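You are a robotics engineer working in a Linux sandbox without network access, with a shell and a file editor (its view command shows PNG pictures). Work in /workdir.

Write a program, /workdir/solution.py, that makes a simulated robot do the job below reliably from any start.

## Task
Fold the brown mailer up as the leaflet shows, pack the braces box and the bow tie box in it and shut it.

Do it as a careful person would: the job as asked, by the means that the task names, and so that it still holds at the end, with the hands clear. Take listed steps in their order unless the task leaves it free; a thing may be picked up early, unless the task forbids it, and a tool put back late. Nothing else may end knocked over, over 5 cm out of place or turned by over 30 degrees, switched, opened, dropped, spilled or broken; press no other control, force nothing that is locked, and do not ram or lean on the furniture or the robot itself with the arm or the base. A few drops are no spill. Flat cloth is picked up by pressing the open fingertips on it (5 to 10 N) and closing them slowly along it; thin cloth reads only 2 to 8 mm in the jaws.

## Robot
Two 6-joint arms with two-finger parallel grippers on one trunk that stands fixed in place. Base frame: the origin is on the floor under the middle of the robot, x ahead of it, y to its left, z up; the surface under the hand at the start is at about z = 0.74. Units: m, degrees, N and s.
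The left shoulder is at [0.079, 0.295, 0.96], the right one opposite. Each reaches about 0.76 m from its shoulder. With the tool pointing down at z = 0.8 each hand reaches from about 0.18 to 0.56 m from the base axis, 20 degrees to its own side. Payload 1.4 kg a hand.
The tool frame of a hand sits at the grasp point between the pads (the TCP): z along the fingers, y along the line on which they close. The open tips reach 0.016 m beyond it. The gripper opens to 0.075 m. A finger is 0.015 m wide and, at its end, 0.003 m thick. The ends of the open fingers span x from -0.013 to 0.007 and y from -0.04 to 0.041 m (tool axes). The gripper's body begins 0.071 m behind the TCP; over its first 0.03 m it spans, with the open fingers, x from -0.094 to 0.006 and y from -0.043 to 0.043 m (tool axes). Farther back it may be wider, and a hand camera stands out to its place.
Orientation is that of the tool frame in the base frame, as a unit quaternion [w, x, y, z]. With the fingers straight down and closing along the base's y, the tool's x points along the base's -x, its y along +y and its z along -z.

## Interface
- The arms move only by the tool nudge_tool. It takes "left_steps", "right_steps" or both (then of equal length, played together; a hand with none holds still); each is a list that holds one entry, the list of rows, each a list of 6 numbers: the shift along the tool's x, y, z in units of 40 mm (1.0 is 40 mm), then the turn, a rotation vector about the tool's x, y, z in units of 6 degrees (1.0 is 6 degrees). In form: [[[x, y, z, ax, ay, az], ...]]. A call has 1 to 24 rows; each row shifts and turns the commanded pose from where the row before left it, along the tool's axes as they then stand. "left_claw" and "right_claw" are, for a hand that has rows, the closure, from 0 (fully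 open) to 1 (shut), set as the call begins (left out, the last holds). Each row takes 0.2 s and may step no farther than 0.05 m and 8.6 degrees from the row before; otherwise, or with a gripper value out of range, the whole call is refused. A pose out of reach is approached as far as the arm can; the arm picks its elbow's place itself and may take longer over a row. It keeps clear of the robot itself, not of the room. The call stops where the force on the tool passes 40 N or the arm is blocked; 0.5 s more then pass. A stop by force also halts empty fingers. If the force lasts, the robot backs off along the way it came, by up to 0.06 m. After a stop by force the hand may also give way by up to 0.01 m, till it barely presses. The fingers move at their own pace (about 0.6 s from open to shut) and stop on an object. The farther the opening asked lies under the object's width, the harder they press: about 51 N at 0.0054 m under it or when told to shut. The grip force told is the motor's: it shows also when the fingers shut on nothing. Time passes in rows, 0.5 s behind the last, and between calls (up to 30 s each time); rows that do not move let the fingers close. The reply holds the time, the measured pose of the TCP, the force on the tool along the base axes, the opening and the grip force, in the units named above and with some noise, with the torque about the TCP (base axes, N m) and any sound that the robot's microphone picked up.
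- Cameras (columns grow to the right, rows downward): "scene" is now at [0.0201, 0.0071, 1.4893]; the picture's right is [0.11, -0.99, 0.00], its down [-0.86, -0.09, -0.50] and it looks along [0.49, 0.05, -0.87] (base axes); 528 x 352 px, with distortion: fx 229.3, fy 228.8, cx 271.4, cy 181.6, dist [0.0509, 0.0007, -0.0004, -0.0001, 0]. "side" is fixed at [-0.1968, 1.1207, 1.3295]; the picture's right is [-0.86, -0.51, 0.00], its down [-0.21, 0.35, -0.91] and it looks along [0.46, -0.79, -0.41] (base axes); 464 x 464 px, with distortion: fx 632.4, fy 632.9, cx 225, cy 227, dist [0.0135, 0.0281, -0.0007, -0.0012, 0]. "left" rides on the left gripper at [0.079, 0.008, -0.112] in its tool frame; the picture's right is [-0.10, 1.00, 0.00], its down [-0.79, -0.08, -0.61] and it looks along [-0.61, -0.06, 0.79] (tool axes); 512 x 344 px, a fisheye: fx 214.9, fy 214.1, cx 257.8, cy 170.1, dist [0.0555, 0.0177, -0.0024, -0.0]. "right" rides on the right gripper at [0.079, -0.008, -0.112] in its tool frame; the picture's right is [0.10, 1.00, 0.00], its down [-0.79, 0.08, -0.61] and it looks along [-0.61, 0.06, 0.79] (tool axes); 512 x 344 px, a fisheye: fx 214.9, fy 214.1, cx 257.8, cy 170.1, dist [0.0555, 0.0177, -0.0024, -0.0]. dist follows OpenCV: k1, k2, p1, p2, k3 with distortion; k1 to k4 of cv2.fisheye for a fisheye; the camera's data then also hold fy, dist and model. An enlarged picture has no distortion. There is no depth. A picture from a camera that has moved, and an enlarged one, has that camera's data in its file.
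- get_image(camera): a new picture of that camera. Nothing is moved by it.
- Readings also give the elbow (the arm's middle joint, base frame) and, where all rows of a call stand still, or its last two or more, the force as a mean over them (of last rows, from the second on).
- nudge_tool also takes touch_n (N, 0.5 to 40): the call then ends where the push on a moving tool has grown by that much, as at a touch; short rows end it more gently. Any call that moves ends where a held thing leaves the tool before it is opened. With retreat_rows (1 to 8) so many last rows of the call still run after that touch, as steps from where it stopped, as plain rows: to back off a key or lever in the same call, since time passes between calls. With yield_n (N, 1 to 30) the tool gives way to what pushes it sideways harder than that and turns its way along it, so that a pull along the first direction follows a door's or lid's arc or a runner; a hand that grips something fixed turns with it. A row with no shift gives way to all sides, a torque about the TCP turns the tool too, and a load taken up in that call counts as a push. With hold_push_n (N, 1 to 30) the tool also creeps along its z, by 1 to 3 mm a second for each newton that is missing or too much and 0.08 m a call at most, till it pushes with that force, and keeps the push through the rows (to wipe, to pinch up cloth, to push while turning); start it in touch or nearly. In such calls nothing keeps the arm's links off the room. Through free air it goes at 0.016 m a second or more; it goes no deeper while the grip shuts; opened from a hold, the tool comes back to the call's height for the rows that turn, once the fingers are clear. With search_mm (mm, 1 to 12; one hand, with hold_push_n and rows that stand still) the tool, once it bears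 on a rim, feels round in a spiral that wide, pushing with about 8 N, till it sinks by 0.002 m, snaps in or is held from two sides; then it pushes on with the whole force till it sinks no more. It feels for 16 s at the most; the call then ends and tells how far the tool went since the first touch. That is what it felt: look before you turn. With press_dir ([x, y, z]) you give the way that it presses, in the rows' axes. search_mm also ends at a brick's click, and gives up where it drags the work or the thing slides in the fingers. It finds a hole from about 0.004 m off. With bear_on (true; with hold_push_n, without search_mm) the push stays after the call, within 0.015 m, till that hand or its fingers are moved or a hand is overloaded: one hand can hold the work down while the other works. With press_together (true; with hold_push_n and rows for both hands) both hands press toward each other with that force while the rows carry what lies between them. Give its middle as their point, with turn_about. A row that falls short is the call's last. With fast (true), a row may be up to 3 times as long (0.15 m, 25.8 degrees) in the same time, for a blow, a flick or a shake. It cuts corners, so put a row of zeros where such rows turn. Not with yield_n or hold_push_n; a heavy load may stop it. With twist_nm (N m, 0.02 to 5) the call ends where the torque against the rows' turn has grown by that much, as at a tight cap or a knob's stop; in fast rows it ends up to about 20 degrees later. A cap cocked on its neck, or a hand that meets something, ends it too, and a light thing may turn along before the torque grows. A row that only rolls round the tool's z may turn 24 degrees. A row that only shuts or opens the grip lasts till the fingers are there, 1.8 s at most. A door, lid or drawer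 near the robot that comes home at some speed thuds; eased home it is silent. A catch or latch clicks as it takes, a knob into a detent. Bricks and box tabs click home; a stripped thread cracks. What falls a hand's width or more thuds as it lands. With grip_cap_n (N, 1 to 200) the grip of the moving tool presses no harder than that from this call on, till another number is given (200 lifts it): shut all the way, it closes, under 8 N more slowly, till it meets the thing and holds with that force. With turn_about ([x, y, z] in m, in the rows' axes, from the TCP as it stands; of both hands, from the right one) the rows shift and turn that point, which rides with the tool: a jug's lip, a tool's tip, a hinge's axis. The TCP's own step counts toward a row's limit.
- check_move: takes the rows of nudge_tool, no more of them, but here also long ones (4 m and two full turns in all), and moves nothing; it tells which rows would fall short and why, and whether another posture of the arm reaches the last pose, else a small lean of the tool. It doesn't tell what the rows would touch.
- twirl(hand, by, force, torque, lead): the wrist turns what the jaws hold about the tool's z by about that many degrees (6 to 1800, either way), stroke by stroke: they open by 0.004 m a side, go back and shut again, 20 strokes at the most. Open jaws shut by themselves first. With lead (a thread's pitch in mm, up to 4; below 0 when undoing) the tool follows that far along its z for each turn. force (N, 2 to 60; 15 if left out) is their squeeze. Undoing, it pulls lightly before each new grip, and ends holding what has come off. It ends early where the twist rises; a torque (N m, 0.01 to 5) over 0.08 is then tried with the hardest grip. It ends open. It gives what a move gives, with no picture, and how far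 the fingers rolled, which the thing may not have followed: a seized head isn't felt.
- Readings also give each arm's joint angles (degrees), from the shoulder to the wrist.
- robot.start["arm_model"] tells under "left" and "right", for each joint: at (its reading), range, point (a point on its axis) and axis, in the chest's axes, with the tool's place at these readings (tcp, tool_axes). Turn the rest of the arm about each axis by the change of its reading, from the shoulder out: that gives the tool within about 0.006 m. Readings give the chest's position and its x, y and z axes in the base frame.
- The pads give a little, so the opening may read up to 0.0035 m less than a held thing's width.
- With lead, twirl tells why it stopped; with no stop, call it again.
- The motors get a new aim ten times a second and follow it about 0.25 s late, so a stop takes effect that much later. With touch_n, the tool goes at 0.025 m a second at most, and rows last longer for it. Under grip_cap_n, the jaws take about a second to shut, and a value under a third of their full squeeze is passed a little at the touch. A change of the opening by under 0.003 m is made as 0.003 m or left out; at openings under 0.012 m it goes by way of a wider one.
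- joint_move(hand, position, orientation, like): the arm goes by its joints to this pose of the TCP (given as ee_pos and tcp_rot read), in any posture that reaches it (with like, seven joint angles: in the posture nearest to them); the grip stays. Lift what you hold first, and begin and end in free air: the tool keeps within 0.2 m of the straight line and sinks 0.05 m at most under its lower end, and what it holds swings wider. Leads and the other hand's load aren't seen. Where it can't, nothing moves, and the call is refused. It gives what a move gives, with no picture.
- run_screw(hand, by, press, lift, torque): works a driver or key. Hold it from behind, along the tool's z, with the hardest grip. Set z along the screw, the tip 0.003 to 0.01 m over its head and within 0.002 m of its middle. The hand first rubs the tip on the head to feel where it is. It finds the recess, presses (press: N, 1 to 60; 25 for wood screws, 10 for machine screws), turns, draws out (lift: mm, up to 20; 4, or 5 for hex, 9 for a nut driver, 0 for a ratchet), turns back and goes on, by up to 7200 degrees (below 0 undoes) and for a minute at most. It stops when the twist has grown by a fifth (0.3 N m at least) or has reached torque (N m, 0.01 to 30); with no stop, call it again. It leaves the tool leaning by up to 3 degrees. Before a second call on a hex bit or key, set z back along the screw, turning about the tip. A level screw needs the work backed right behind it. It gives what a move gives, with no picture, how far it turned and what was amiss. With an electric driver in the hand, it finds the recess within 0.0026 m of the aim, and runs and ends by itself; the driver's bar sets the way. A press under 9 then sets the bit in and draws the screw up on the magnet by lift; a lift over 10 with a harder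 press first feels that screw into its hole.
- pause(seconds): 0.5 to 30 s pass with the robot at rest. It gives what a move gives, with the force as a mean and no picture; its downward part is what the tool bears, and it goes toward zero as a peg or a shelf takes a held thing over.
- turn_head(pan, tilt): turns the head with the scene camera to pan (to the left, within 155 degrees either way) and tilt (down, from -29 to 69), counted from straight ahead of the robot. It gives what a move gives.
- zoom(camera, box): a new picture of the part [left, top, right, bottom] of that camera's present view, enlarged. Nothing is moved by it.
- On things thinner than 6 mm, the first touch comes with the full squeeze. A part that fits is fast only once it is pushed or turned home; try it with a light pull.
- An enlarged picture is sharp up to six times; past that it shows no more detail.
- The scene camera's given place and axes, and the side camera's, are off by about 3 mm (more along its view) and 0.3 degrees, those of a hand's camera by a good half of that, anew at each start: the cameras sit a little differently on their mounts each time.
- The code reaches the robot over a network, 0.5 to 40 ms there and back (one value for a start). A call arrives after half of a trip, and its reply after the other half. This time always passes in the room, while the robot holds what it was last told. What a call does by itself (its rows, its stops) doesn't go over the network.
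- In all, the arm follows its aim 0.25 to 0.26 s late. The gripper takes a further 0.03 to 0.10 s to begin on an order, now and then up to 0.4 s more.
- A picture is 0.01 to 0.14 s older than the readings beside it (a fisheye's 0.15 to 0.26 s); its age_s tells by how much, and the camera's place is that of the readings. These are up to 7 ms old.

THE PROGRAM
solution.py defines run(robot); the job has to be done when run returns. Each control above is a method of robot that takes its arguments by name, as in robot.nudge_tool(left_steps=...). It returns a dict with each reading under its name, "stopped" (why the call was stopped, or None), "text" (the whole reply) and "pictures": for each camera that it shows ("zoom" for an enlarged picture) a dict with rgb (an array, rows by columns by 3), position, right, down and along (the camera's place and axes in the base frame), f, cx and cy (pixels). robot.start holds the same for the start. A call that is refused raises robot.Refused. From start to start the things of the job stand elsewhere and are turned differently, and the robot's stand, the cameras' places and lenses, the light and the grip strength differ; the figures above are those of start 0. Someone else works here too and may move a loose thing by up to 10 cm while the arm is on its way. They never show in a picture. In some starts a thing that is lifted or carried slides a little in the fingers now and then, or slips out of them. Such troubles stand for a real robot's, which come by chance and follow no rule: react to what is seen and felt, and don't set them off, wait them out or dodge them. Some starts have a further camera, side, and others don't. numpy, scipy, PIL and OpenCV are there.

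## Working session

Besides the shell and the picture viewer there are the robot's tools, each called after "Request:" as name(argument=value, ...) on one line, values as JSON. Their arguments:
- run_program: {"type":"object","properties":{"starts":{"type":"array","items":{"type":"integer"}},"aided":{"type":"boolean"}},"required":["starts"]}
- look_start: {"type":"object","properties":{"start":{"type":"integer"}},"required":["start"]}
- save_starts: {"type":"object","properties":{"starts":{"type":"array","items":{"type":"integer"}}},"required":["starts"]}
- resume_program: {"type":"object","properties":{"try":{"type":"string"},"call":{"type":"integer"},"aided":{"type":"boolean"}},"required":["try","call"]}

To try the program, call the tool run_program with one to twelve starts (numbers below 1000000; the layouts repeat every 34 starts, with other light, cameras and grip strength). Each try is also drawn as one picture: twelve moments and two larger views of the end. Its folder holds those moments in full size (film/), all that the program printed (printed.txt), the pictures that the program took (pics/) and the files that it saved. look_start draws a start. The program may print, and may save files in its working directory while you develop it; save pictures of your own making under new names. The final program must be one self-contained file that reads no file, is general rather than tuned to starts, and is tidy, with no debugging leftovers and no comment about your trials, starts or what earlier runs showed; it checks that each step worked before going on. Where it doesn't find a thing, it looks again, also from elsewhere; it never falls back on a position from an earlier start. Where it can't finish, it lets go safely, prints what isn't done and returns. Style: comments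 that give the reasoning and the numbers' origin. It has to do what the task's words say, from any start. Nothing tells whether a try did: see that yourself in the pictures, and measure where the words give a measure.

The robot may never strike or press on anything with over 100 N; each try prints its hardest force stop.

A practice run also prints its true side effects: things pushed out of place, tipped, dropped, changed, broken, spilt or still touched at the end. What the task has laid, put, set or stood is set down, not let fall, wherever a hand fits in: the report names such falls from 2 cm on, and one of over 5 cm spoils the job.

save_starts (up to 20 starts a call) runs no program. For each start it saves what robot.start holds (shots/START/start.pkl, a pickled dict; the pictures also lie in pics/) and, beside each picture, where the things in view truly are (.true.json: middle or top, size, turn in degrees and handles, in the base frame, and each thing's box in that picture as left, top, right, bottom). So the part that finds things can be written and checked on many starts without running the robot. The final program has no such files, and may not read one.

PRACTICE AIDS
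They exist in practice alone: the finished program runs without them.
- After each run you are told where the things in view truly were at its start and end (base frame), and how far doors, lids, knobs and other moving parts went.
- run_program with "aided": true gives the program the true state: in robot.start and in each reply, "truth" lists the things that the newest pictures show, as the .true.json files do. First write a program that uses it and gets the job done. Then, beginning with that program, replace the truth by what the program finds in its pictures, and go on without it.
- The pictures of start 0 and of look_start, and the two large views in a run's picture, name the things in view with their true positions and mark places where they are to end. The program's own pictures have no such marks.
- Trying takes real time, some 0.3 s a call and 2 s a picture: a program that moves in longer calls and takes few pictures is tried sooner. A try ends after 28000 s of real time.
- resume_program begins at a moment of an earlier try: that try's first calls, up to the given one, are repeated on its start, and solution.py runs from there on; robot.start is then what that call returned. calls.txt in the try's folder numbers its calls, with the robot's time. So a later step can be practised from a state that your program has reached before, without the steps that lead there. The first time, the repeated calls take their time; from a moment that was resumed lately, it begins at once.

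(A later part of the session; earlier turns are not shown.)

View /workdir/v/m.png

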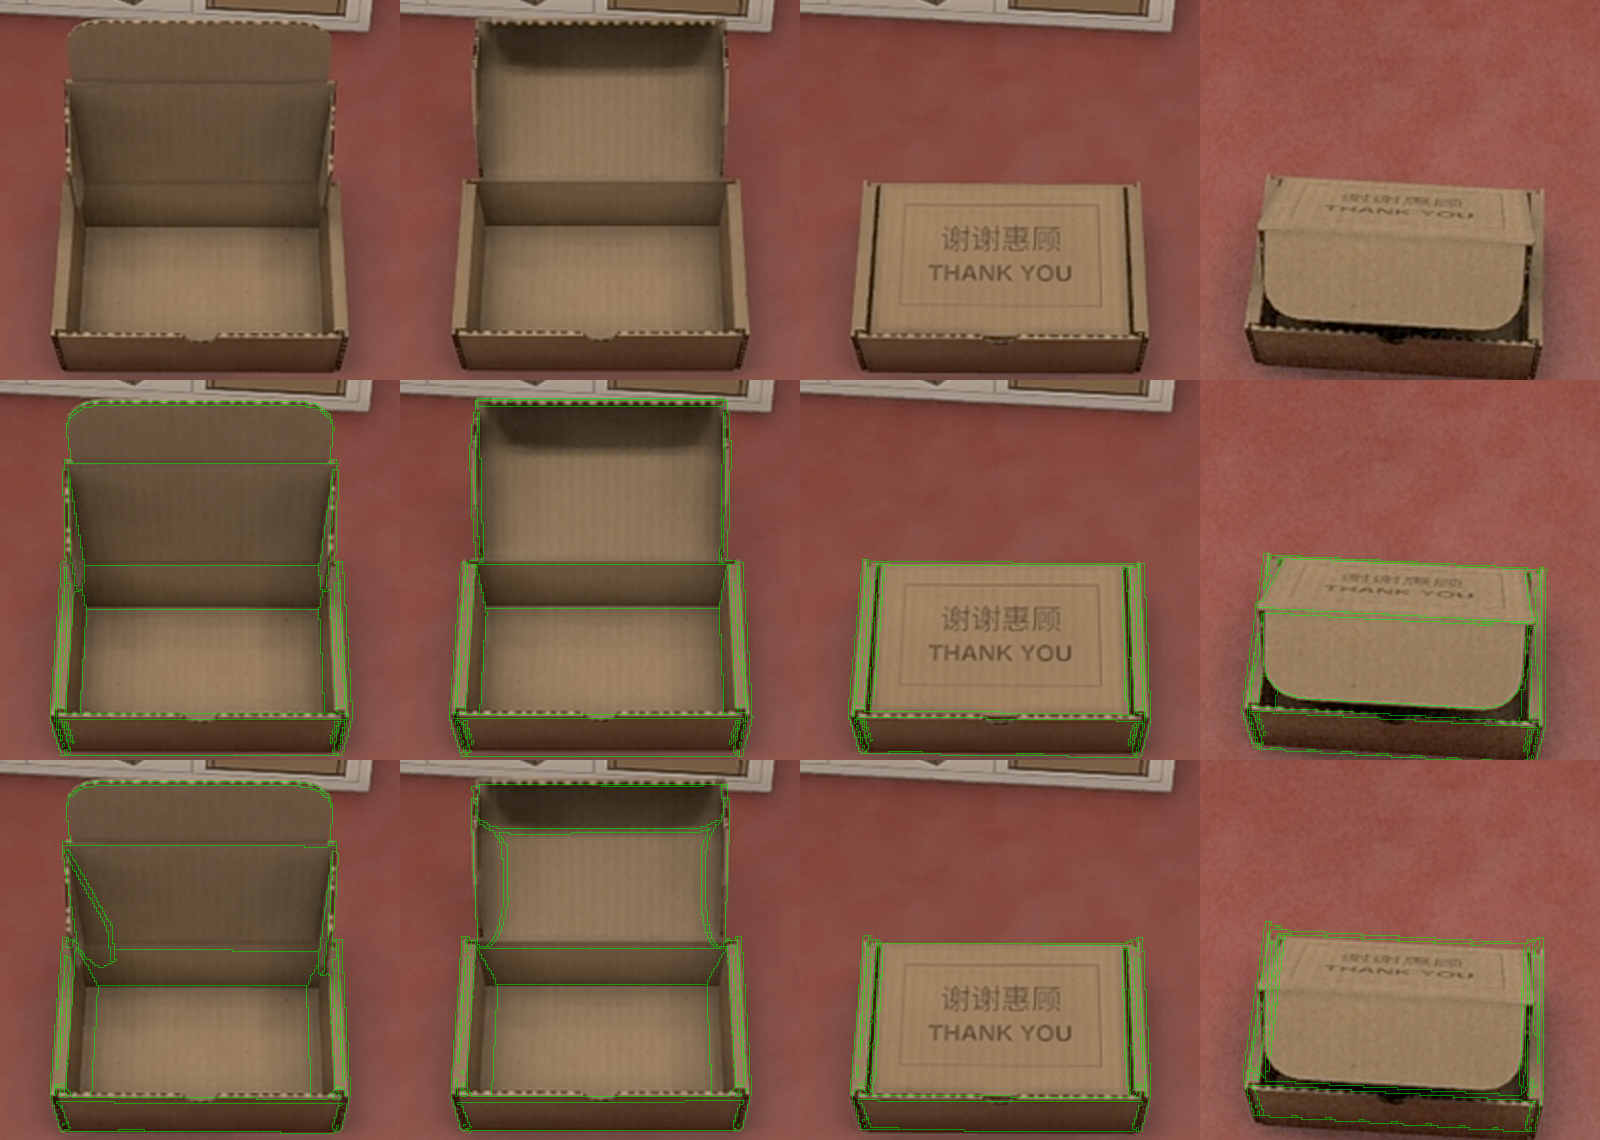

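```bash
cd /workdir; wc -l src/*.py dev/*.py; cat src/geom.py src/mailer.py
```

```text
   203 src/arm.py
   327 src/fold.py
    86 src/geom.py
   332 src/job.py
    73 src/mailer.py
   120 src/pack.py
   314 src/see.py
    30 dev/a.py
    21 dev/b.py
   159 dev/base.py
    45 dev/body.py
    26 dev/c.py
    27 dev/c1.py
    36 dev/c2.py
    12 dev/c3.py
    35 dev/c4.py
    22 dev/c5.py
    12 dev/c6.py
    14 dev/d.py
    82 dev/dbg.py
    64 dev/dry.py
    12 dev/drypatch.py
    17 dev/e.py
    39 dev/ev.py
    11 dev/f.py
    22 dev/g.py
    10 dev/g2.py
    21 dev/g3.py
    12 dev/h.py
    72 dev/harness.py
    17 dev/i.py
    18 dev/k1.py
    14 dev/mont.py
    15 dev/ov.py
     7 dev/ov2.py
    10 dev/ov3.py
    17 dev/ov4.py
    29 dev/reach.py
     8 dev/showd.py
    28 dev/t1.py
    10 dev/t2.py
     9 dev/t3.py
    13 dev/top.py
    65 dev/trk.py
    24 dev/trk2.py
     8 dev/trk3.py
     6 dev/trk4.py
    11 dev/trk5.py
    66 dev/vis.py
  2631 total
import re
from contextlib import suppress
import numpy as np
import cv2
from scipy.ndimage import map_coordinates
from scipy.optimize import least_squares, minimize
from scipy.spatial.transform import Rotation

# Lengths are in mm and angles in degrees, except in the robot's own calls.
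TABLE = 740.0
HANDS = ("left", "right")
UP = np.array([0.0, 0.0, 1.0])


def vec(*v):
    return np.array(v, float)


def unit(v):
    v = np.asarray(v, float)
    return v / np.linalg.norm(v)


def cos(a):
    return np.cos(np.radians(a))


def sin(a):
    return np.sin(np.radians(a))


def rot(v):
    """Rotation matrix of a rotation vector in degrees."""
    return cv2.Rodrigues(np.radians(np.asarray(v, float)))[0]


def rotvec(R):
    return np.degrees(cv2.Rodrigues(np.ascontiguousarray(R))[0].ravel())


def square_up(M):
    U, _, V = np.linalg.svd(M)
    return U @ V


def axes(z, x):
    """The frame with this z whose x is nearest to the x given."""
    z = unit(z)
    x = unit(np.asarray(x, float) - z * np.dot(x, z))
    return np.c_[x, np.cross(z, x), z]


def wrap(a):
    return (a + 180) % 360 - 180


class Pose:
    def __init__(self, p=(0, 0, 0), R=np.eye(3)):
        self.p, self.R = np.array(p, float), np.array(R, float)

    def __mul__(self, other):
        if isinstance(other, Pose):
            return Pose(self.p + self.R @ other.p, self.R @ other.R)
        return self.p + np.asarray(other, float) @ self.R.T

    def inv(self):
        return Pose(-self.R.T @ self.p, self.R.T)

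    def shifted(self, d):
        return Pose(self.p + d, self.R)

    def towards(self, other, t):
        return Pose(self.p + t * (other.p - self.p), self.R @ rot(t * rotvec(self.R.T @ other.R)))

    @property
    def yaw(self):
        return np.degrees(np.arctan2(self.R[1, 0], self.R[0, 0]))


def on_table(x, y, yaw):
    return Pose((x, y, TABLE), rot((0, 0, yaw)))


def turn_about(point, v):
    R = rot(v)
    return Pose(point - R @ np.asarray(point, float), R)
from geom import *
# ---
# The mailer as measured in pictures of the flat blank. Its frame: the origin lies under the middle of
# the floor, y runs toward the lid, x to the right. For each panel: the panel it hangs on, the way it
# runs from its crease, the crease's distance from the origin, and the outline. Only the right half is
# listed: a panel that spans the middle gives half its outline, the others have a mirrored twin.
CARD = 3.0
LAYOUT = {
    "floor": (None, None, 0, [(93.3, -56.5), (93.3, 56.5)]),
    "front": ("floor", (0, -1), 56.5, [(89.8, -116.8), (89.8, -56.5)]),
    "back": ("floor", (0, 1), 56.5, [(89.8, 56.5), (89.8, 117.5)]),
    "lid": ("back", (0, 1), 117.5, [(82, 117.5), (82, 227.2)]),
    "tuck": ("lid", (0, 1), 227.2, [(77, 227.2), (77, 258), (74, 269), (66, 277), (55, 280)]),
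    "front ear": ("front", (1, 0), 89.8, [(89.8, -114.8), (116, -113), (141, -98.5), (141, -62.5), (137.5, -58.8), (89.8, -58.8)]),
    "back ear": ("back", (1, 0), 89.8, [(89.8, 58.8), (137.5, 58.8), (141, 62.5), (141, 98.5), (116, 113), (89.8, 114.8)]),
    "wing": ("lid", (1, 0), 82, [(82, 119.5), (95, 122), (110, 132), (122, 146), (133, 165), (133, 201), (82, 219)]),
    "outer wall": ("floor", (1, 0), 93.3, [(93.3, -57.7), (154.3, -57.7), (154.3, 57.7), (93.3, 57.7)]),
    "wall top": ("outer wall", (1, 0), 154.3, [(154.3, -54), (161.1, -54), (161.1, 54), (154.3, 54)]),
    "inner wall": ("wall top", (1, 0), 161.1, [(161.1, -54), (218, -50.5), (218, 50.5), (161.1, 54)]),
}


def build_panels():
    """name -> (parent, a point on the crease, the crease's axis, the outline anticlockwise)."""
    panels = {}
    for name, (parent, way, distance, outline) in LAYOUT.items():
        way, right = vec(*way or (0, 1), 0), np.array(outline, float)
        left = right[::-1] * (-1, 1)
        if way[0] == 0:
            halves = [(name, parent, way, np.vstack([right, left]))]
        else:
            halves = [(f"{hand} {name}", parent if parent in panels else f"{hand} {parent}", w, o)
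                      for hand, w, o in (("right", way, right), ("left", -way, left))]
        for key, above, w, o in halves:
            panels[key] = (above, w * distance + UP * CARD / 2, np.cross(w, UP), o)
    return panels


PANELS = build_panels()


def panel_poses(folds):
    """Each panel's displacement from its flat place, for these crease angles (0 where left out)."""
    poses = {None: Pose()}
    for name, (parent, point, axis, _) in PANELS.items():
        poses[name] = poses[parent] * turn_about(point, axis * folds[name]) if folds.get(name) else poses[parent]
    return poses


def slab(outline, thickness):
    """Points round the lower and upper rim of a convex plate, close enough to follow a fisheye's bending."""
    outline = np.asarray(outline, float)
    rim = np.vstack([np.linspace(a, b, int(np.linalg.norm(b - a) / 40) + 1, endpoint=False)
                     for a, b in zip(outline, np.roll(outline, -1, 0))])
    return np.vstack([np.c_[rim, np.full(len(rim), z)] for z in (0, thickness)])


PLATES = {name: slab(panel[3], CARD) for name, panel in PANELS.items()}
CORNERS = {name: np.array([(x, y, z) for z in (0, CARD) for x, y in panel[3]]) for name, panel in PANELS.items()}


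def mailer_shape(folds):
    poses = panel_poses(folds)
    return [poses[name] * plate for name, plate in PLATES.items()]


# The two things to pack: length, width and height.
GOODS = {"braces box": (120, 52, 18), "bow tie box": (110, 55, 18)}


def goods_shape(name):
    length, width, height = GOODS[name]
    return [slab(np.array([(1, 1), (-1, 1), (-1, -1), (1, -1)]) * (length / 2, width / 2), height)]
```

```bash
cd /workdir; cat src/arm.py
```

```text
from geom import *
# ---
TIP = vec(1.5, 0, 16)  # the middle of the finger ends, in the tool's frame
JOINTS = [0, 1, 3, 4, 5, 6]  # the third of the seven entries is a dummy
STIFFNESS = vec(300, 350, 300, 14, 14, 9)  # N m per rad, from force readings against lag
# Error model of an arm, as (mean, spread): joint zeros, camera mount (shift, turn),
# shoulder mount (shift, turn) and the give of four joints per N m of their own weight.
ERROR_MEAN = np.r_[np.zeros(6), 0, 0, 1, 0, -0.1, 0, 0, 0, -2.5, 0, -1.05, 0, 0.03, 0.12, 0.53, 0.85]
ERROR_SPREAD = np.r_[1, 1, 1, 2.5, 2.5, 2.5, 2, 2, 2, .15, .15, .15, 6, 4, 2, .2, .3, .2, .03, .06, .12, .2]


class Arm:
    def __init__(self, name, start):
        model, chest = start["arm_model"][name], 1000 * vec(*start["chest position"])
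        self.name, self.side = name, 1 if name == "left" else -1
        self.zero = np.array(model["at"])[JOINTS]
        self.low, self.high = np.array(model["range"])[JOINTS].T
        self.points = 1000 * np.array(model["point"])[JOINTS] + chest
        self.axes = np.array([unit(model["axis"][j]) for j in JOINTS])
        self.tool = Pose(1000 * np.array(model["tcp"]) + chest, square_up(np.array(model["tool_axes"]).T))
        self.error = ERROR_MEAN.copy()

    def chain(self, q):
        R, t, A, P = np.eye(3), np.zeros(3), np.zeros((6, 3)), np.zeros((6, 3))
        for j, turn in enumerate(self.axes * (q - self.zero)[:, None]):
            A[j], P[j] = R @ self.axes[j], R @ self.points[j] + t
            R = R @ rot(turn)
            t = P[j] - R @ self.points[j]
        return Pose(t, R) * self.tool, A, P

    def solve(self, pose, q, rounds=40):
        """Joint angles for a pose, and by how much it is missed (mm; 1 degree counts as 2.6)."""
        for _ in range(rounds):
            now, A, P = self.chain(q)
            e = np.r_[pose.p - now.p, 150 * np.radians(rotvec(pose.R @ now.R.T))]
            if e @ e < 1e-3:
                break
            J = np.vstack([np.cross(A, now.p - P).T, 150 * A.T])
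            dq = np.degrees(np.linalg.solve(J.T @ J + 10 * np.eye(6), J.T @ e))
            q = np.clip(q + dq * min(1, 25 / np.abs(dq).max()), self.low - 10, self.high + 10)
        return q, np.linalg.norm(e)

    def weight_torque(self, q):
        tool, A, P = self.chain(q)
        centres = np.vstack([(P[1:5] + P[2:6]) / 2, tool * (-35, 0, -100)])
        masses = vec(1.4, 1.0, 0.45, 0.4, 0.75)
        return vec(*[A[j] @ np.cross(masses[j - 1:] @ (centres[j - 1:] - P[j]), -9.81e-3 * UP) for j in range(1, 5)])

    def bend(self, torque, error):
        return error[:6] + np.r_[0, error[18:] * torque, 0]

    def mount(self, error):
        return turn_about(self.points[0], error[15:18]).shifted(error[12:15])

    def true_pose(self, q, error=None, torque=None):
        error = self.error if error is None else error
        torque = self.weight_torque(q) if torque is None else torque
        return self.mount(error) * self.chain(q + self.bend(torque, error))[0]

    def joints_for(self, pose, q):
        """The readings at which the tool truly is at this pose, and the miss."""
        q, miss = self.solve(self.mount(self.error).inv() * pose, q)
        return q - self.bend(self.weight_torque(q), self.error), miss

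    def margin(self, q):
        return min((q - self.low).min(), (self.high - q).min())

    def first_guess(self, pose):
        d = pose.p - self.points[0]
        return vec(np.degrees(np.arctan2(d[1], d[0])) * self.axes[0, 2], 35, 85, 60, 90, 0)

    def ease(self, pose):
        """How far, in degrees or mm, the arm stays from its limits and from the robot's shoulder plate."""
        q, miss = self.joints_for(pose, self.first_guess(pose))
        # The camera and the wrist, with their radii; the plate ends at x = 160 and lies between z = 834 and 900.
        x, _, z = (pose * [(84, 0, -118), (-44, 0, -165), (-44, 0, -240)]).T
        plate = np.hypot(np.maximum(x - 160, 0), np.maximum(abs(z - 867) - 33, 0)) - (25, 50, 50)
        # Below 32 degrees of bend the elbow is too near straight to follow a path.
        return min(self.margin(q), q[2] - 32, plate.min()) - 100 * (miss > 1)

    def give(self, q, force):
        """Joint lead with which the finger ends push with this force."""
        tool, A, P = self.chain(q)
        return np.degrees(np.cross(A, tool * TIP - P) @ force / 1000 / STIFFNESS)

    def read(self, reply):
        w, x, y, z = reply[self.name + "_tcp_rot"]
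        reading = Pose(1000 * vec(*reply[self.name + "_ee_pos"]), Rotation.from_quat([x, y, z, w]).as_matrix())
        self.reading = reading
        self.q = self.solve(reading, np.array(reply[self.name + "_joint angles"])[JOINTS])[0]
        self.force = vec(*reply[self.name + "_ft_force"])
        self.gap = 1000 * reply[self.name + "_finger_gap"]

    @property
    def pose(self):
        return self.true_pose(self.q)


class Stopped(Exception):
    pass


class Hands:
    """Moves the arms along paths given in true poses."""
    clicks = 0

    def __init__(self, robot):
        self.robot = robot
        self.arms = {h: Arm(h, robot.start) for h in HANDS}
        for arm in self.arms.values():
            arm.read(robot.start)
            self.forget_aim(arm)

    def forget_aim(self, arm):
        arm.command, arm.aim, arm.aim_q, arm.push = arm.reading, arm.pose, arm.q, np.zeros(3)

    def call(self, name, **arguments):
        try:
            reply = getattr(self.robot, name)(**arguments)
        except self.robot.Refused as refusal:
            raise Stopped(f"{name} was refused: {refusal}") from None
        self.clicks += len(re.findall(r"\bclick\b", "".join(re.findall("heard:.*", reply["text"]))))
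        if "left_ee_pos" in reply:
            for arm in self.arms.values():
                arm.read(reply)
        return reply

    def jump(self, hand, pose):
        arm = self.arms[hand]
        q, _ = arm.joints_for(pose, arm.first_guess(pose))
        command = arm.chain(q)[0]
        x, y, z, w = Rotation.from_matrix(command.R).as_quat()
        reply = self.call("joint_move", hand=hand, position=(command.p / 1000).tolist(), orientation=[w, x, y, z],
                          like=np.insert(q, 2, 0).tolist())
        if reply["stopped"]:
            for arm in self.arms.values():
                self.forget_aim(arm)
            raise Stopped(reply["stopped"])
        arm.command, arm.aim, arm.aim_q, arm.push = command, pose, q, np.zeros(3)

    def rows(self, paths, step, turn):
        """For each hand the steps through its waypoints, as (command, pose, joint angles, push, waypoint's number)."""
        rows = {h: [] for h in paths}
        last = {h: (self.arms[h].aim, self.arms[h].push) for h in paths}
        q = {h: self.arms[h].aim_q for h in paths}
        for i, goals in enumerate(zip(*paths.values())):
            goal = dict(zip(paths, goals))
            n = max(max(np.linalg.norm(goal[h][0].p - last[h][0].p) / step,
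                        np.linalg.norm(rotvec(last[h][0].R.T @ goal[h][0].R)) / turn,
                        np.linalg.norm(goal[h][1] - last[h][1]) / 3, 1) for h in paths)
            n = int(np.ceil(n - 1e-6))
            for h in paths:
                arm, shift = self.arms[h], Pose(TIP)
                for t in np.arange(1, n + 1) / n:
                    pose = (last[h][0] * shift).towards(goal[h][0] * shift, t) * shift.inv()
                    push = (1 - t) * last[h][1] + t * np.asarray(goal[h][1], float)
                    q[h], miss = arm.joints_for(pose, q[h])
                    if miss > 1 or arm.margin(q[h]) < -1:
                        raise Stopped(f"the {h} hand cannot reach there {q[h].round()} {miss:.1f}")
                    rows[h].append((arm.chain(q[h] + arm.give(q[h], push))[0], pose, q[h], push, i))
            last = goal
        return rows

    def move(self, paths, step=25, turn=7, gaps={}, carrying=False, restarts=4, **options):
        """paths: for each hand a list of poses or of (pose, force); the hands pass their n-th entries together."""
        paths = {h: [w if isinstance(w, tuple) else (w, np.zeros(3)) for w in (p if isinstance(p, list) else [p])]
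                 for h, p in paths.items()}
        rows = self.rows(paths, step, turn)
        numbers = [row[-1] for row in next(iter(rows.values()))]
        for first in range(0, len(numbers), 24):
            arguments = dict(options)
            for h in paths:
                arm, steps = self.arms[h], []
                for command, arm.aim, arm.aim_q, arm.push, _ in rows[h][first:first + 24]:
                    d = arm.command.inv() * command
                    steps.append(np.r_[d.p / 40, rotvec(d.R) / 6].tolist())
                    arm.command = command
                arguments[h + "_steps"] = [steps]
                if h in gaps:
                    arguments[h + "_claw"] = float(np.clip(1 - gaps[h] / 75, 0, 1))
            reply = self.call("nudge_tool", **arguments)
            stop = reply["stopped"]
            if not stop:
                continue
            # A stop drops the commands of both hands to where they are, so one that holds the work must press anew.
            holder = {h: (arm.aim, arm.push * (0.8 if f"({h} hand): the force" in stop else 1))
                      for h, arm in self.arms.items() if h not in paths and arm.aim * TIP @ UP < TABLE + 200}
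            for arm in self.arms.values():
                self.forget_aim(arm)
            if holder and restarts:
                self.move(holder, step, restarts=0)
            # Card that springs off the fingers counts as a lost load; that and a stop for the holder's sake do no harm.
            harmless = "held thing left" in stop or any(f"({h} hand)" in stop for h in holder)
            row = re.search(r"row (\d+)", stop)
            if carrying or "touch_n" in options and not harmless:
                break
            if not (harmless and row):
                raise Stopped(stop)
            if not restarts:
                break
            done = numbers[min(first + int(row[1]), len(numbers)) - 1]
            return self.move({h: p[done:] for h, p in paths.items()}, step, turn, gaps, False, restarts - 1, **options)
        return reply
```

```bash
cd /workdir; cat src/see.py
```

```text
from arm import *
from mailer import *
# ---
def ramp(value, zero, one):
    return np.clip((value - zero) / (one - zero), 0, 1)


def blur(image, width):
    return cv2.GaussianBlur(image, (0, 0), width)


class Camera:
    def __init__(self, picture):
        self.rgb, self.model, self.dist = picture["rgb"], picture.get("model"), picture.get("dist")
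        self.f = vec(picture["f"], picture.get("fy", picture["f"]))
        self.centre = vec(picture["cx"], picture["cy"])
        self.pose = Pose(1000 * np.asarray(picture["position"]),
                         square_up(np.c_[picture["right"], picture["down"], picture["along"]]))
        smooth = blur(self.rgb.astype(np.float32), 0.7) + 2
        red, self.green, blue = smooth.transpose(2, 0, 1)
        self.green_red, self.blue_red, blue_green = self.green / red, blue / red, blue / self.green
        # Ratios of channels do not change with the light. Green to red is about 0.5 on the table, 0.8 on the
        # card and 1.0 on white; blue to green is 0.7 on the card, 0.9 on white and 1.4 on the blue box.
        reddish = ramp(self.green_red, 0.68, 0.58)
        # Upright card is tinged red by the table, but stays yellower than it: by 0.3 in this measure.
        yellow = np.log(self.green_red) / 4 - np.log(blue_green)
        card = ramp(yellow - np.average(yellow, weights=reddish + 1e-6), 0.11, 0.21)
        self.table = reddish * (1 - card)
        bright = ramp(self.green / np.average(self.green, weights=self.table + 1e-6), 1.1, 1.5)
        self.looks_like = {"mailer": card, "braces box": (1 - reddish) * (1 - card) * ramp(blue_green, 0.78, 0.85) * bright,
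                           "bow tie box": (1 - reddish) * ramp(blue_green, 1.02, 1.15)}

    def project(self, points, pose=None):
        x, y, z = ((pose or self.pose).inv() * np.atleast_2d(points)).T
        d = self.dist
        if self.model == "fisheye":
            r = np.hypot(x, y) + 1e-9
            t = np.arctan2(r, z)
            k = t * np.polyval([d[3], d[2], d[1], d[0], 1], t * t) / r
            u, v = x * k, y * k
        else:
            u, v = x / np.maximum(z, 1), y / np.maximum(z, 1)
            if d is not None:
                r2 = u * u + v * v
                k = np.polyval([d[4], d[1], d[0], 1], r2)
                u, v = (u * k + 2 * d[2] * u * v + d[3] * (r2 + 2 * u * u),
                        v * k + d[2] * (r2 + 2 * v * v) + 2 * d[3] * u * v)
        return self.centre + self.f * np.c_[u, v]

    def inside(self, uv, border=4):
        return (uv > border).all(-1) & (uv < vec(*self.rgb.shape[1::-1]) - 1 - border).all(-1)

    def sample(self, image, uv):
        return map_coordinates(image, [uv[..., 1], uv[..., 0]], order=1, mode="nearest")

    def cover(self, shape, pose):
        """The share of each pixel that a shape, a list of convex solids, covers at this pose."""
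        mask = np.zeros(self.green.shape, np.uint8)
        uv = np.clip(self.project(pose * np.vstack(shape)), -2000, 2000)
        for part in np.split((16 * uv).astype(np.int32), np.cumsum([len(s) for s in shape[:-1]], dtype=int)):
            cv2.fillConvexPoly(mask, cv2.convexHull(part), 255, cv2.LINE_AA, 4)
        return mask.astype(np.float32) / 255

    def plan(self, image, height):
        """The picture laid out on a level plane, on the grid of PLAN."""
        uv = self.project(np.c_[PLAN.reshape(-1, 2), np.full(PLAN[..., 0].size, height)]).reshape(PLAN.shape)
        return self.sample(image, uv) * self.inside(uv, 1)

    def search(self, name, shape):
        """Where a flat thing lies: the place at which most of its top has its colour and most of its rim is table."""
        height, best = TABLE + shape[0][:, 2].max(), (0, None)
        own, table = self.plan(self.looks_like[name], height), self.plan(self.table, height)
        half = int(max(np.hypot(*s[:, :2].T).max() for s in shape) / GRID) + 7
        own, table = (np.pad(layer, half).astype(np.float32) for layer in (own, table))
        for yaw in range(0, 360 if len(shape) > 1 else 180, 6):
            top = np.zeros((2 * half + 1, 2 * half + 1), np.float32)
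            for part in shape:
                cells = np.round((part @ rot(yaw * UP).T)[:, 1::-1] / GRID + half).astype(np.int32)
                cv2.fillConvexPoly(top, cv2.convexHull(cells), 1)
            rim = cv2.dilate(top, np.ones((11, 11))) - cv2.dilate(top, np.ones((3, 3)))
            score = (cv2.matchTemplate(own - table / 4, top / top.sum(), cv2.TM_CCORR).clip(0)
                     * cv2.matchTemplate(table, rim / rim.sum(), cv2.TM_CCORR))
            if score.max() > best[0]:
                best = score.max(), on_table(*PLAN[np.unravel_index(score.argmax(), score.shape)], yaw)
        return best

    def fit(self, name, shape, guess):
        """The place near the guess at which a shape covers most of the thing's colour and least table."""
        gain, x = self.looks_like[name] - self.table, vec(*guess.p[:2], guess.yaw)
        for size in (1, 0.3):
            x = descend(lambda x: -np.vdot(gain, self.cover(shape, on_table(*x))), x, size * vec(6, 6, 4))
        return on_table(*x)


def descend(cost, x, steps):
    simplex = np.vstack([np.zeros(len(x)), np.eye(len(x))])
    return x + steps * minimize(lambda y: cost(x + steps * y), simplex[0], method="Nelder-Mead",
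                                options=dict(initial_simplex=simplex, xatol=0.04, fatol=5)).x


class MailerFit:
    """Rates how well a folded mailer explains an enlarged, and so undistorted, picture from the head.

    The outline should enclose the card's colour, each panel should be evenly lit, and the cut edges, which show
    the dashes of the corrugation, should be busy.
    """

    def __init__(self, cam, near, far):
        rows, columns = cam.green.shape
        self.cam = cam
        self.u = np.float32((np.arange(columns) - cam.centre[0]) / cam.f[0])
        self.v = np.float32((np.arange(rows) - cam.centre[1]) / cam.f[1])[:, None]
        ray = cam.pose.R @ np.stack(np.broadcast_arrays(self.u, self.v, 1), 1)
        x = cam.pose.p[0] + ray[:, 0] * (TABLE - cam.pose.p[2]) / ray[:, 2]
        clear = (x > near) & (x < far)
        # Paper and the room's floor are bluer than card by 0.2 or more in this measure. What else is brown beyond
        # the table's edge or on the leaflet counts half.
        card, blue = cam.looks_like["mailer"], np.log(cam.blue_red / cam.green_red)
        own = np.percentile(blue[card * (1 + clear) >= np.percentile(card * (1 + clear), 95)], 30)
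        self.gain = card * ramp(blue - own, 0.2, 0.12) * (1 + clear) - 1.5
        light = np.log(cam.rgb.astype(np.float32).sum(2) + 24)
        self.shade = blur(light, 0.6)
        self.busy = ramp(blur(abs(self.shade - blur(light, 2)), 1), 0.03, 0.1)

    def faces(self, folds, pose):
        """What each pixel shows: 0 for no card, 1 for a cut edge, and from 2 on the panels."""
        cam, poses = self.cam, panel_poses(folds)
        nearness, faces = np.zeros(cam.green.shape, np.float32), np.zeros(cam.green.shape, np.uint8)
        for number, (name, corners) in enumerate(CORNERS.items(), 2):
            frame = cam.pose.inv() * pose * poses[name]
            points, normal = frame * corners, frame.R[:, 2]
            uv = cam.centre + cam.f * points[:, :2] / points[:, 2:]
            (left, top), (right, bottom) = np.clip([uv.min(0), uv.max(0) + 2], 0, faces.shape[::-1]).astype(int)
            if left == right or top == bottom:
                continue
            window, uv = np.s_[top:bottom, left:right], np.int32(16 * (uv - (left, top)))
            face = np.s_[len(uv) // 2:] if normal @ points[0] < 0 else np.s_[:len(uv) // 2]
            mask = np.zeros_like(faces[window])
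            cv2.fillConvexPoly(mask, cv2.convexHull(uv), 1, shift=4)
            cv2.fillConvexPoly(mask, uv[face], number, shift=4)
            # Over a plane, the inverse of the depth is linear in the picture's coordinates.
            a, b, c = np.float32(normal / (normal @ points[face][0]))
            w = np.clip(a * self.u[left:right] + (b * self.v[top:bottom] + c), *np.float32(np.sort(1 / points[:, 2])[[0, -1]]))
            nearest = (w > nearness[window]) & (mask > 0)
            np.copyto(nearness[window], w, where=nearest)
            np.copyto(faces[window], mask, where=nearest)
        return faces

    def cost(self, folds, pose):
        faces = self.faces(folds, pose).ravel()
        seen = np.flatnonzero(faces)
        face, shade = faces[seen].astype(int), self.shade.ravel()[seen]
        off = (shade - (np.bincount(face, shade) / np.bincount(face).clip(1))[face]) / 0.2
        return -np.sum(self.gain.ravel()[seen] + np.where(face == 1, self.busy.ravel()[seen], 1 / (1 + off * off)))

    def shifted(self, folds, pose):
        """The pose slid to where its outline fits best, up to 100 px away."""
        cover = np.float32(self.faces(folds, pose) > 0)
        score = cv2.matchTemplate(np.pad(np.float32(self.gain + 0.5), 100), cover, cv2.TM_CCORR)
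        row, column = np.unravel_index(score.argmax(), score.shape)
        per_mm = self.cam.project(pose.p + np.eye(3)[:2]) - self.cam.project(pose.p)
        return pose.shifted((*np.linalg.solve(per_mm.T, (column - 100, row - 100)), 0))

    def measure(self, folds, pose, ranges):
        """The mailer's pose and crease angles; those in ranges are sought between the two angles given there."""
        creases = list(ranges)
        start = vec(*pose.p[:2], pose.yaw, *[folds.get(c, 0) for c in creases])

        def cost(x):
            # A slight pull toward what is expected settles whatever the picture leaves open.
            return self.cost({**folds, **dict(zip(creases, x[3:]))}, on_table(*x[:3])) + 2 * abs(x - start).sum()

        poses = [pose] + [self.shifted(folds, pose * Pose(R=rot(turn * UP))) for turn in (0, -12, 12, -24, 24)]
        x = min((np.r_[p.p[:2], p.yaw, start[3:]] for p in poses), key=cost)
        x[:3] = descend(lambda place: cost(np.r_[place, x[3:]]), x[:3], vec(6, 6, 2))
        for size in (1, 0.5):
            for i, crease in enumerate(creases, 3):
                x = min([x] + [np.r_[x[:i], a, x[i + 1:]] for a in range(*ranges[crease], 5)], key=cost)
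            x = descend(cost, x, size * vec(3, 3, 1, *[5] * len(creases)))
        return on_table(*x[:3]), dict(zip(creases, x[3:]))


GRID = 4
PLAN = np.stack(np.meshgrid(np.arange(100., 900, GRID), np.arange(-800., 800, GRID), indexing="ij"), -1)

# The straight cuts of the blank's right half, front to back, and its floor slots.
CUTS = [[(11, -116.8), (89.8, -116.8)], [(89.8, -114.8), (116, -113), (141, -98.5), (141, -62.5)],
        [(141, -57.7), (154.3, -57.7)], [(154.3, -54), (218, -50.5), (218, -42)], [(218, -16), (218, 16)],
        [(218, 42), (218, 50.5), (154.3, 54)], [(154.3, 57.7), (141, 57.7)],
        [(141, 62.5), (141, 98.5), (116, 113), (91, 114.8)],
        [(95, 122), (110, 132), (122, 146), (133, 165), (133, 201), (82, 219), (82, 227)],
        [(77, 228), (77, 258)], [(55, 280), (0, 280)],
        [(84, 17.7), (84, 41.2)], [(88, 41.2), (88, 17.7)], [(84, -41.2), (84, -17.7)], [(88, -17.7), (88, -41.2)]]


def outline_samples(spacing=4):
    """Points on the flat blank's upper rim and the rim's direction there (card on the left)."""
    points, directions = [], []
    for cut in CUTS:
        for a, b in zip(np.array(cut[:-1], float), np.array(cut[1:], float)):
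            length, d = np.linalg.norm(b - a), unit(b - a)
            for t in np.linspace(2, length - 2, max(2, int(length / spacing))):
                x, y = a + t * d
                points += [(x, y, CARD), (-x, y, CARD)]
                directions += [(d[0], d[1], 0), (d[0], -d[1], 0)]
    return np.array(points), np.array(directions)


def find_rim(cam, uv, normal, reach):
    """Along each normal, the step from brown card to red table: its offset in px, and whether there is one."""
    t = np.arange(-reach - 3, reach + 3.01, 0.5)
    line = uv[:, None] + normal[:, None] * t[:, None]
    g, gr, br = (cam.sample(image, line) for image in (cam.green, cam.green_red, cam.blue_red))
    card = (gr > 0.68) & (gr < 0.97) & (br > 0.35) & (br < 0.8)
    drop = np.zeros_like(g)
    drop[:, 6:-6] = (g[:, 4:-8] - g[:, 8:-4]) / (g[:, 4:-8] + 10) * (
        card[:, :-12] & card[:, 2:-10] & ((gr[:, 12:] < 0.66) | (gr[:, 10:-2] < 0.66) | (g[:, 10:-2] < 0.55 * g[:, 2:-10])))
    red_beyond = np.cumsum((gr < 0.62)[:, ::-1], 1)[:, ::-1] > 0
    score = drop * red_beyond * np.exp(-0.25 * (t / reach) ** 2)
    i, k = np.arange(len(uv)), np.clip(score.argmax(1), 3, len(t) - 4)
    near = np.arange(-2, 3)
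    w = np.maximum([g[i, k + j - 1] - g[i, k + j + 1] for j in near], 0) ** 2
    return t[k] + 0.5 * near @ w / (w.sum(0) + 1e-9), (score.max(1) > 0.1) & cam.inside(uv)


def nudged(pose, x):
    return Pose(pose.p + x[:3], rot(x[3:]) @ pose.R)


def locate_camera(cam, guess, reaches=(24, 16, 10, 6, 4, 3, 3), samples=outline_samples()):
    """The camera's pose in the flat blank's frame, its information matrix and the counts of fitting and found rim points."""
    points, directions = samples
    x, prior = np.zeros(6), np.diag(1 / vec(10, 10, 10, 3.5, 3.5, 3.5) ** 2)
    for reach in reaches:
        pose = nudged(guess, x)
        uv = cam.project(points, pose)
        along = cam.project(points + directions, pose) - uv
        normal = np.c_[-along[:, 1], along[:, 0]] / np.linalg.norm(along, axis=1)[:, None]
        offset, found = find_rim(cam, uv, normal, reach)
        found &= (pose.inv() * points)[:, 2] > 20
        if found.sum() < 20:
            return guess, np.eye(6), 0, 0
        seen = (uv + normal * offset[:, None])[found]

        def misfit(x):
            return ((cam.project(points[found], nudged(guess, x)) - seen) * normal[found]).sum(1)

        for scale in (0.3, 0.3, 0.15, 0.15):
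            r = misfit(x)
            J = np.array([(misfit(x + 0.01 * e) - r) / 0.01 for e in np.eye(6)]).T
            w = 1 / (1 + (r / (scale * reach)) ** 2)
            information = J.T @ (J * w[:, None])
            x = x - np.linalg.solve(information + 0.15 * reach * prior, J.T @ (w * r) + 0.15 * reach * prior @ x)
    return nudged(guess, x), information, int((np.abs(misfit(x)) < 1).sum()), int(found.sum())


class Sight:
    """A hand camera's picture with the posture it was taken in."""

    def __init__(self, arm, picture):
        self.arm, self.cam, self.q, self.torque = arm, Camera(picture), arm.q, arm.weight_torque(arm.q)
        self.on_tool = arm.chain(arm.q)[0].inv() * self.cam.pose
        self.cam.pose = self.camera_pose(arm.error)

    def camera_pose(self, error):
        mount = Pose(self.on_tool.p + error[6:9], rot(error[9:12]) @ self.on_tool.R)
        return self.arm.true_pose(self.q, error, self.torque) * mount

    def match(self, blank):
        """Fits the flat blank's outline, starting over from turned guesses where the first does not hold."""
        guess, best = blank.inv() * self.camera_pose(self.arm.error), (None, None, 0, 0)
        for x in np.vstack([np.zeros(3), 3 * np.eye(3), -3 * np.eye(3)]):
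            best = max(best, locate_camera(self.cam, nudged(guess, np.r_[0, 0, 0, x])), key=lambda fit: fit[2])
            if best[2] > max(100, 0.85 * best[3]):
                self.on_blank = best[0]
                noise = 0.25 * np.linalg.inv(best[1]) + np.diag(vec(.4, .4, .4, .08, .08, .08) ** 2)
                self.weight = np.linalg.cholesky(np.linalg.inv(noise)).T
                return True
        return False

    def misfit(self, error, blank):
        expected = blank.inv() * self.camera_pose(error)
        return self.weight @ np.r_[self.on_blank.p - expected.p, rotvec(self.on_blank.R @ expected.R.T)]


def calibrate(arms, series):
    """Fits both arms' errors to series of pictures, each given as (sights, the blank's rough place then).

    Returns the blank's place in the last series and the mean squared misfit, which is about 1 for a good fit.
    """
    n, start = len(ERROR_MEAN), np.array([(*blank.p[:2], blank.yaw) for _, blank in series])

    def unpack(x):
        return ({h: ERROR_MEAN + ERROR_SPREAD * x[i * n:i * n + n] for i, h in enumerate(HANDS)},
                [on_table(*place) for place in start + 10 * x[2 * n:].reshape(-1, 3)])

    def misfit(x):
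        errors, places = unpack(x)
        return np.concatenate([s.misfit(errors[s.arm.name], place) for (sights, _), place in zip(series, places) for s in sights] + [x])

    x = np.concatenate([(arms[h].error - ERROR_MEAN) / ERROR_SPREAD for h in HANDS] + [np.zeros(start.size)])
    for _ in range(6):
        fit = least_squares(misfit, x, method="lm", xtol=1e-3, ftol=1e-3)
        errors, places = unpack(fit.x)
        # Six numbers of unit spread hardly ever add up to more than 7: such a picture was misread and is left out.
        rated = [(np.linalg.norm(s.misfit(errors[s.arm.name], place)), s, sights)
                 for (sights, _), place in zip(series, places) for s in sights]
        worst, sight, sights = max(rated, key=lambda r: r[0])
        if worst < 7:
            break
        sights.remove(sight)
    for h in HANDS:
        arms[h].error = errors[h]
    return places[-1], np.mean(fit.fun ** 2)
```

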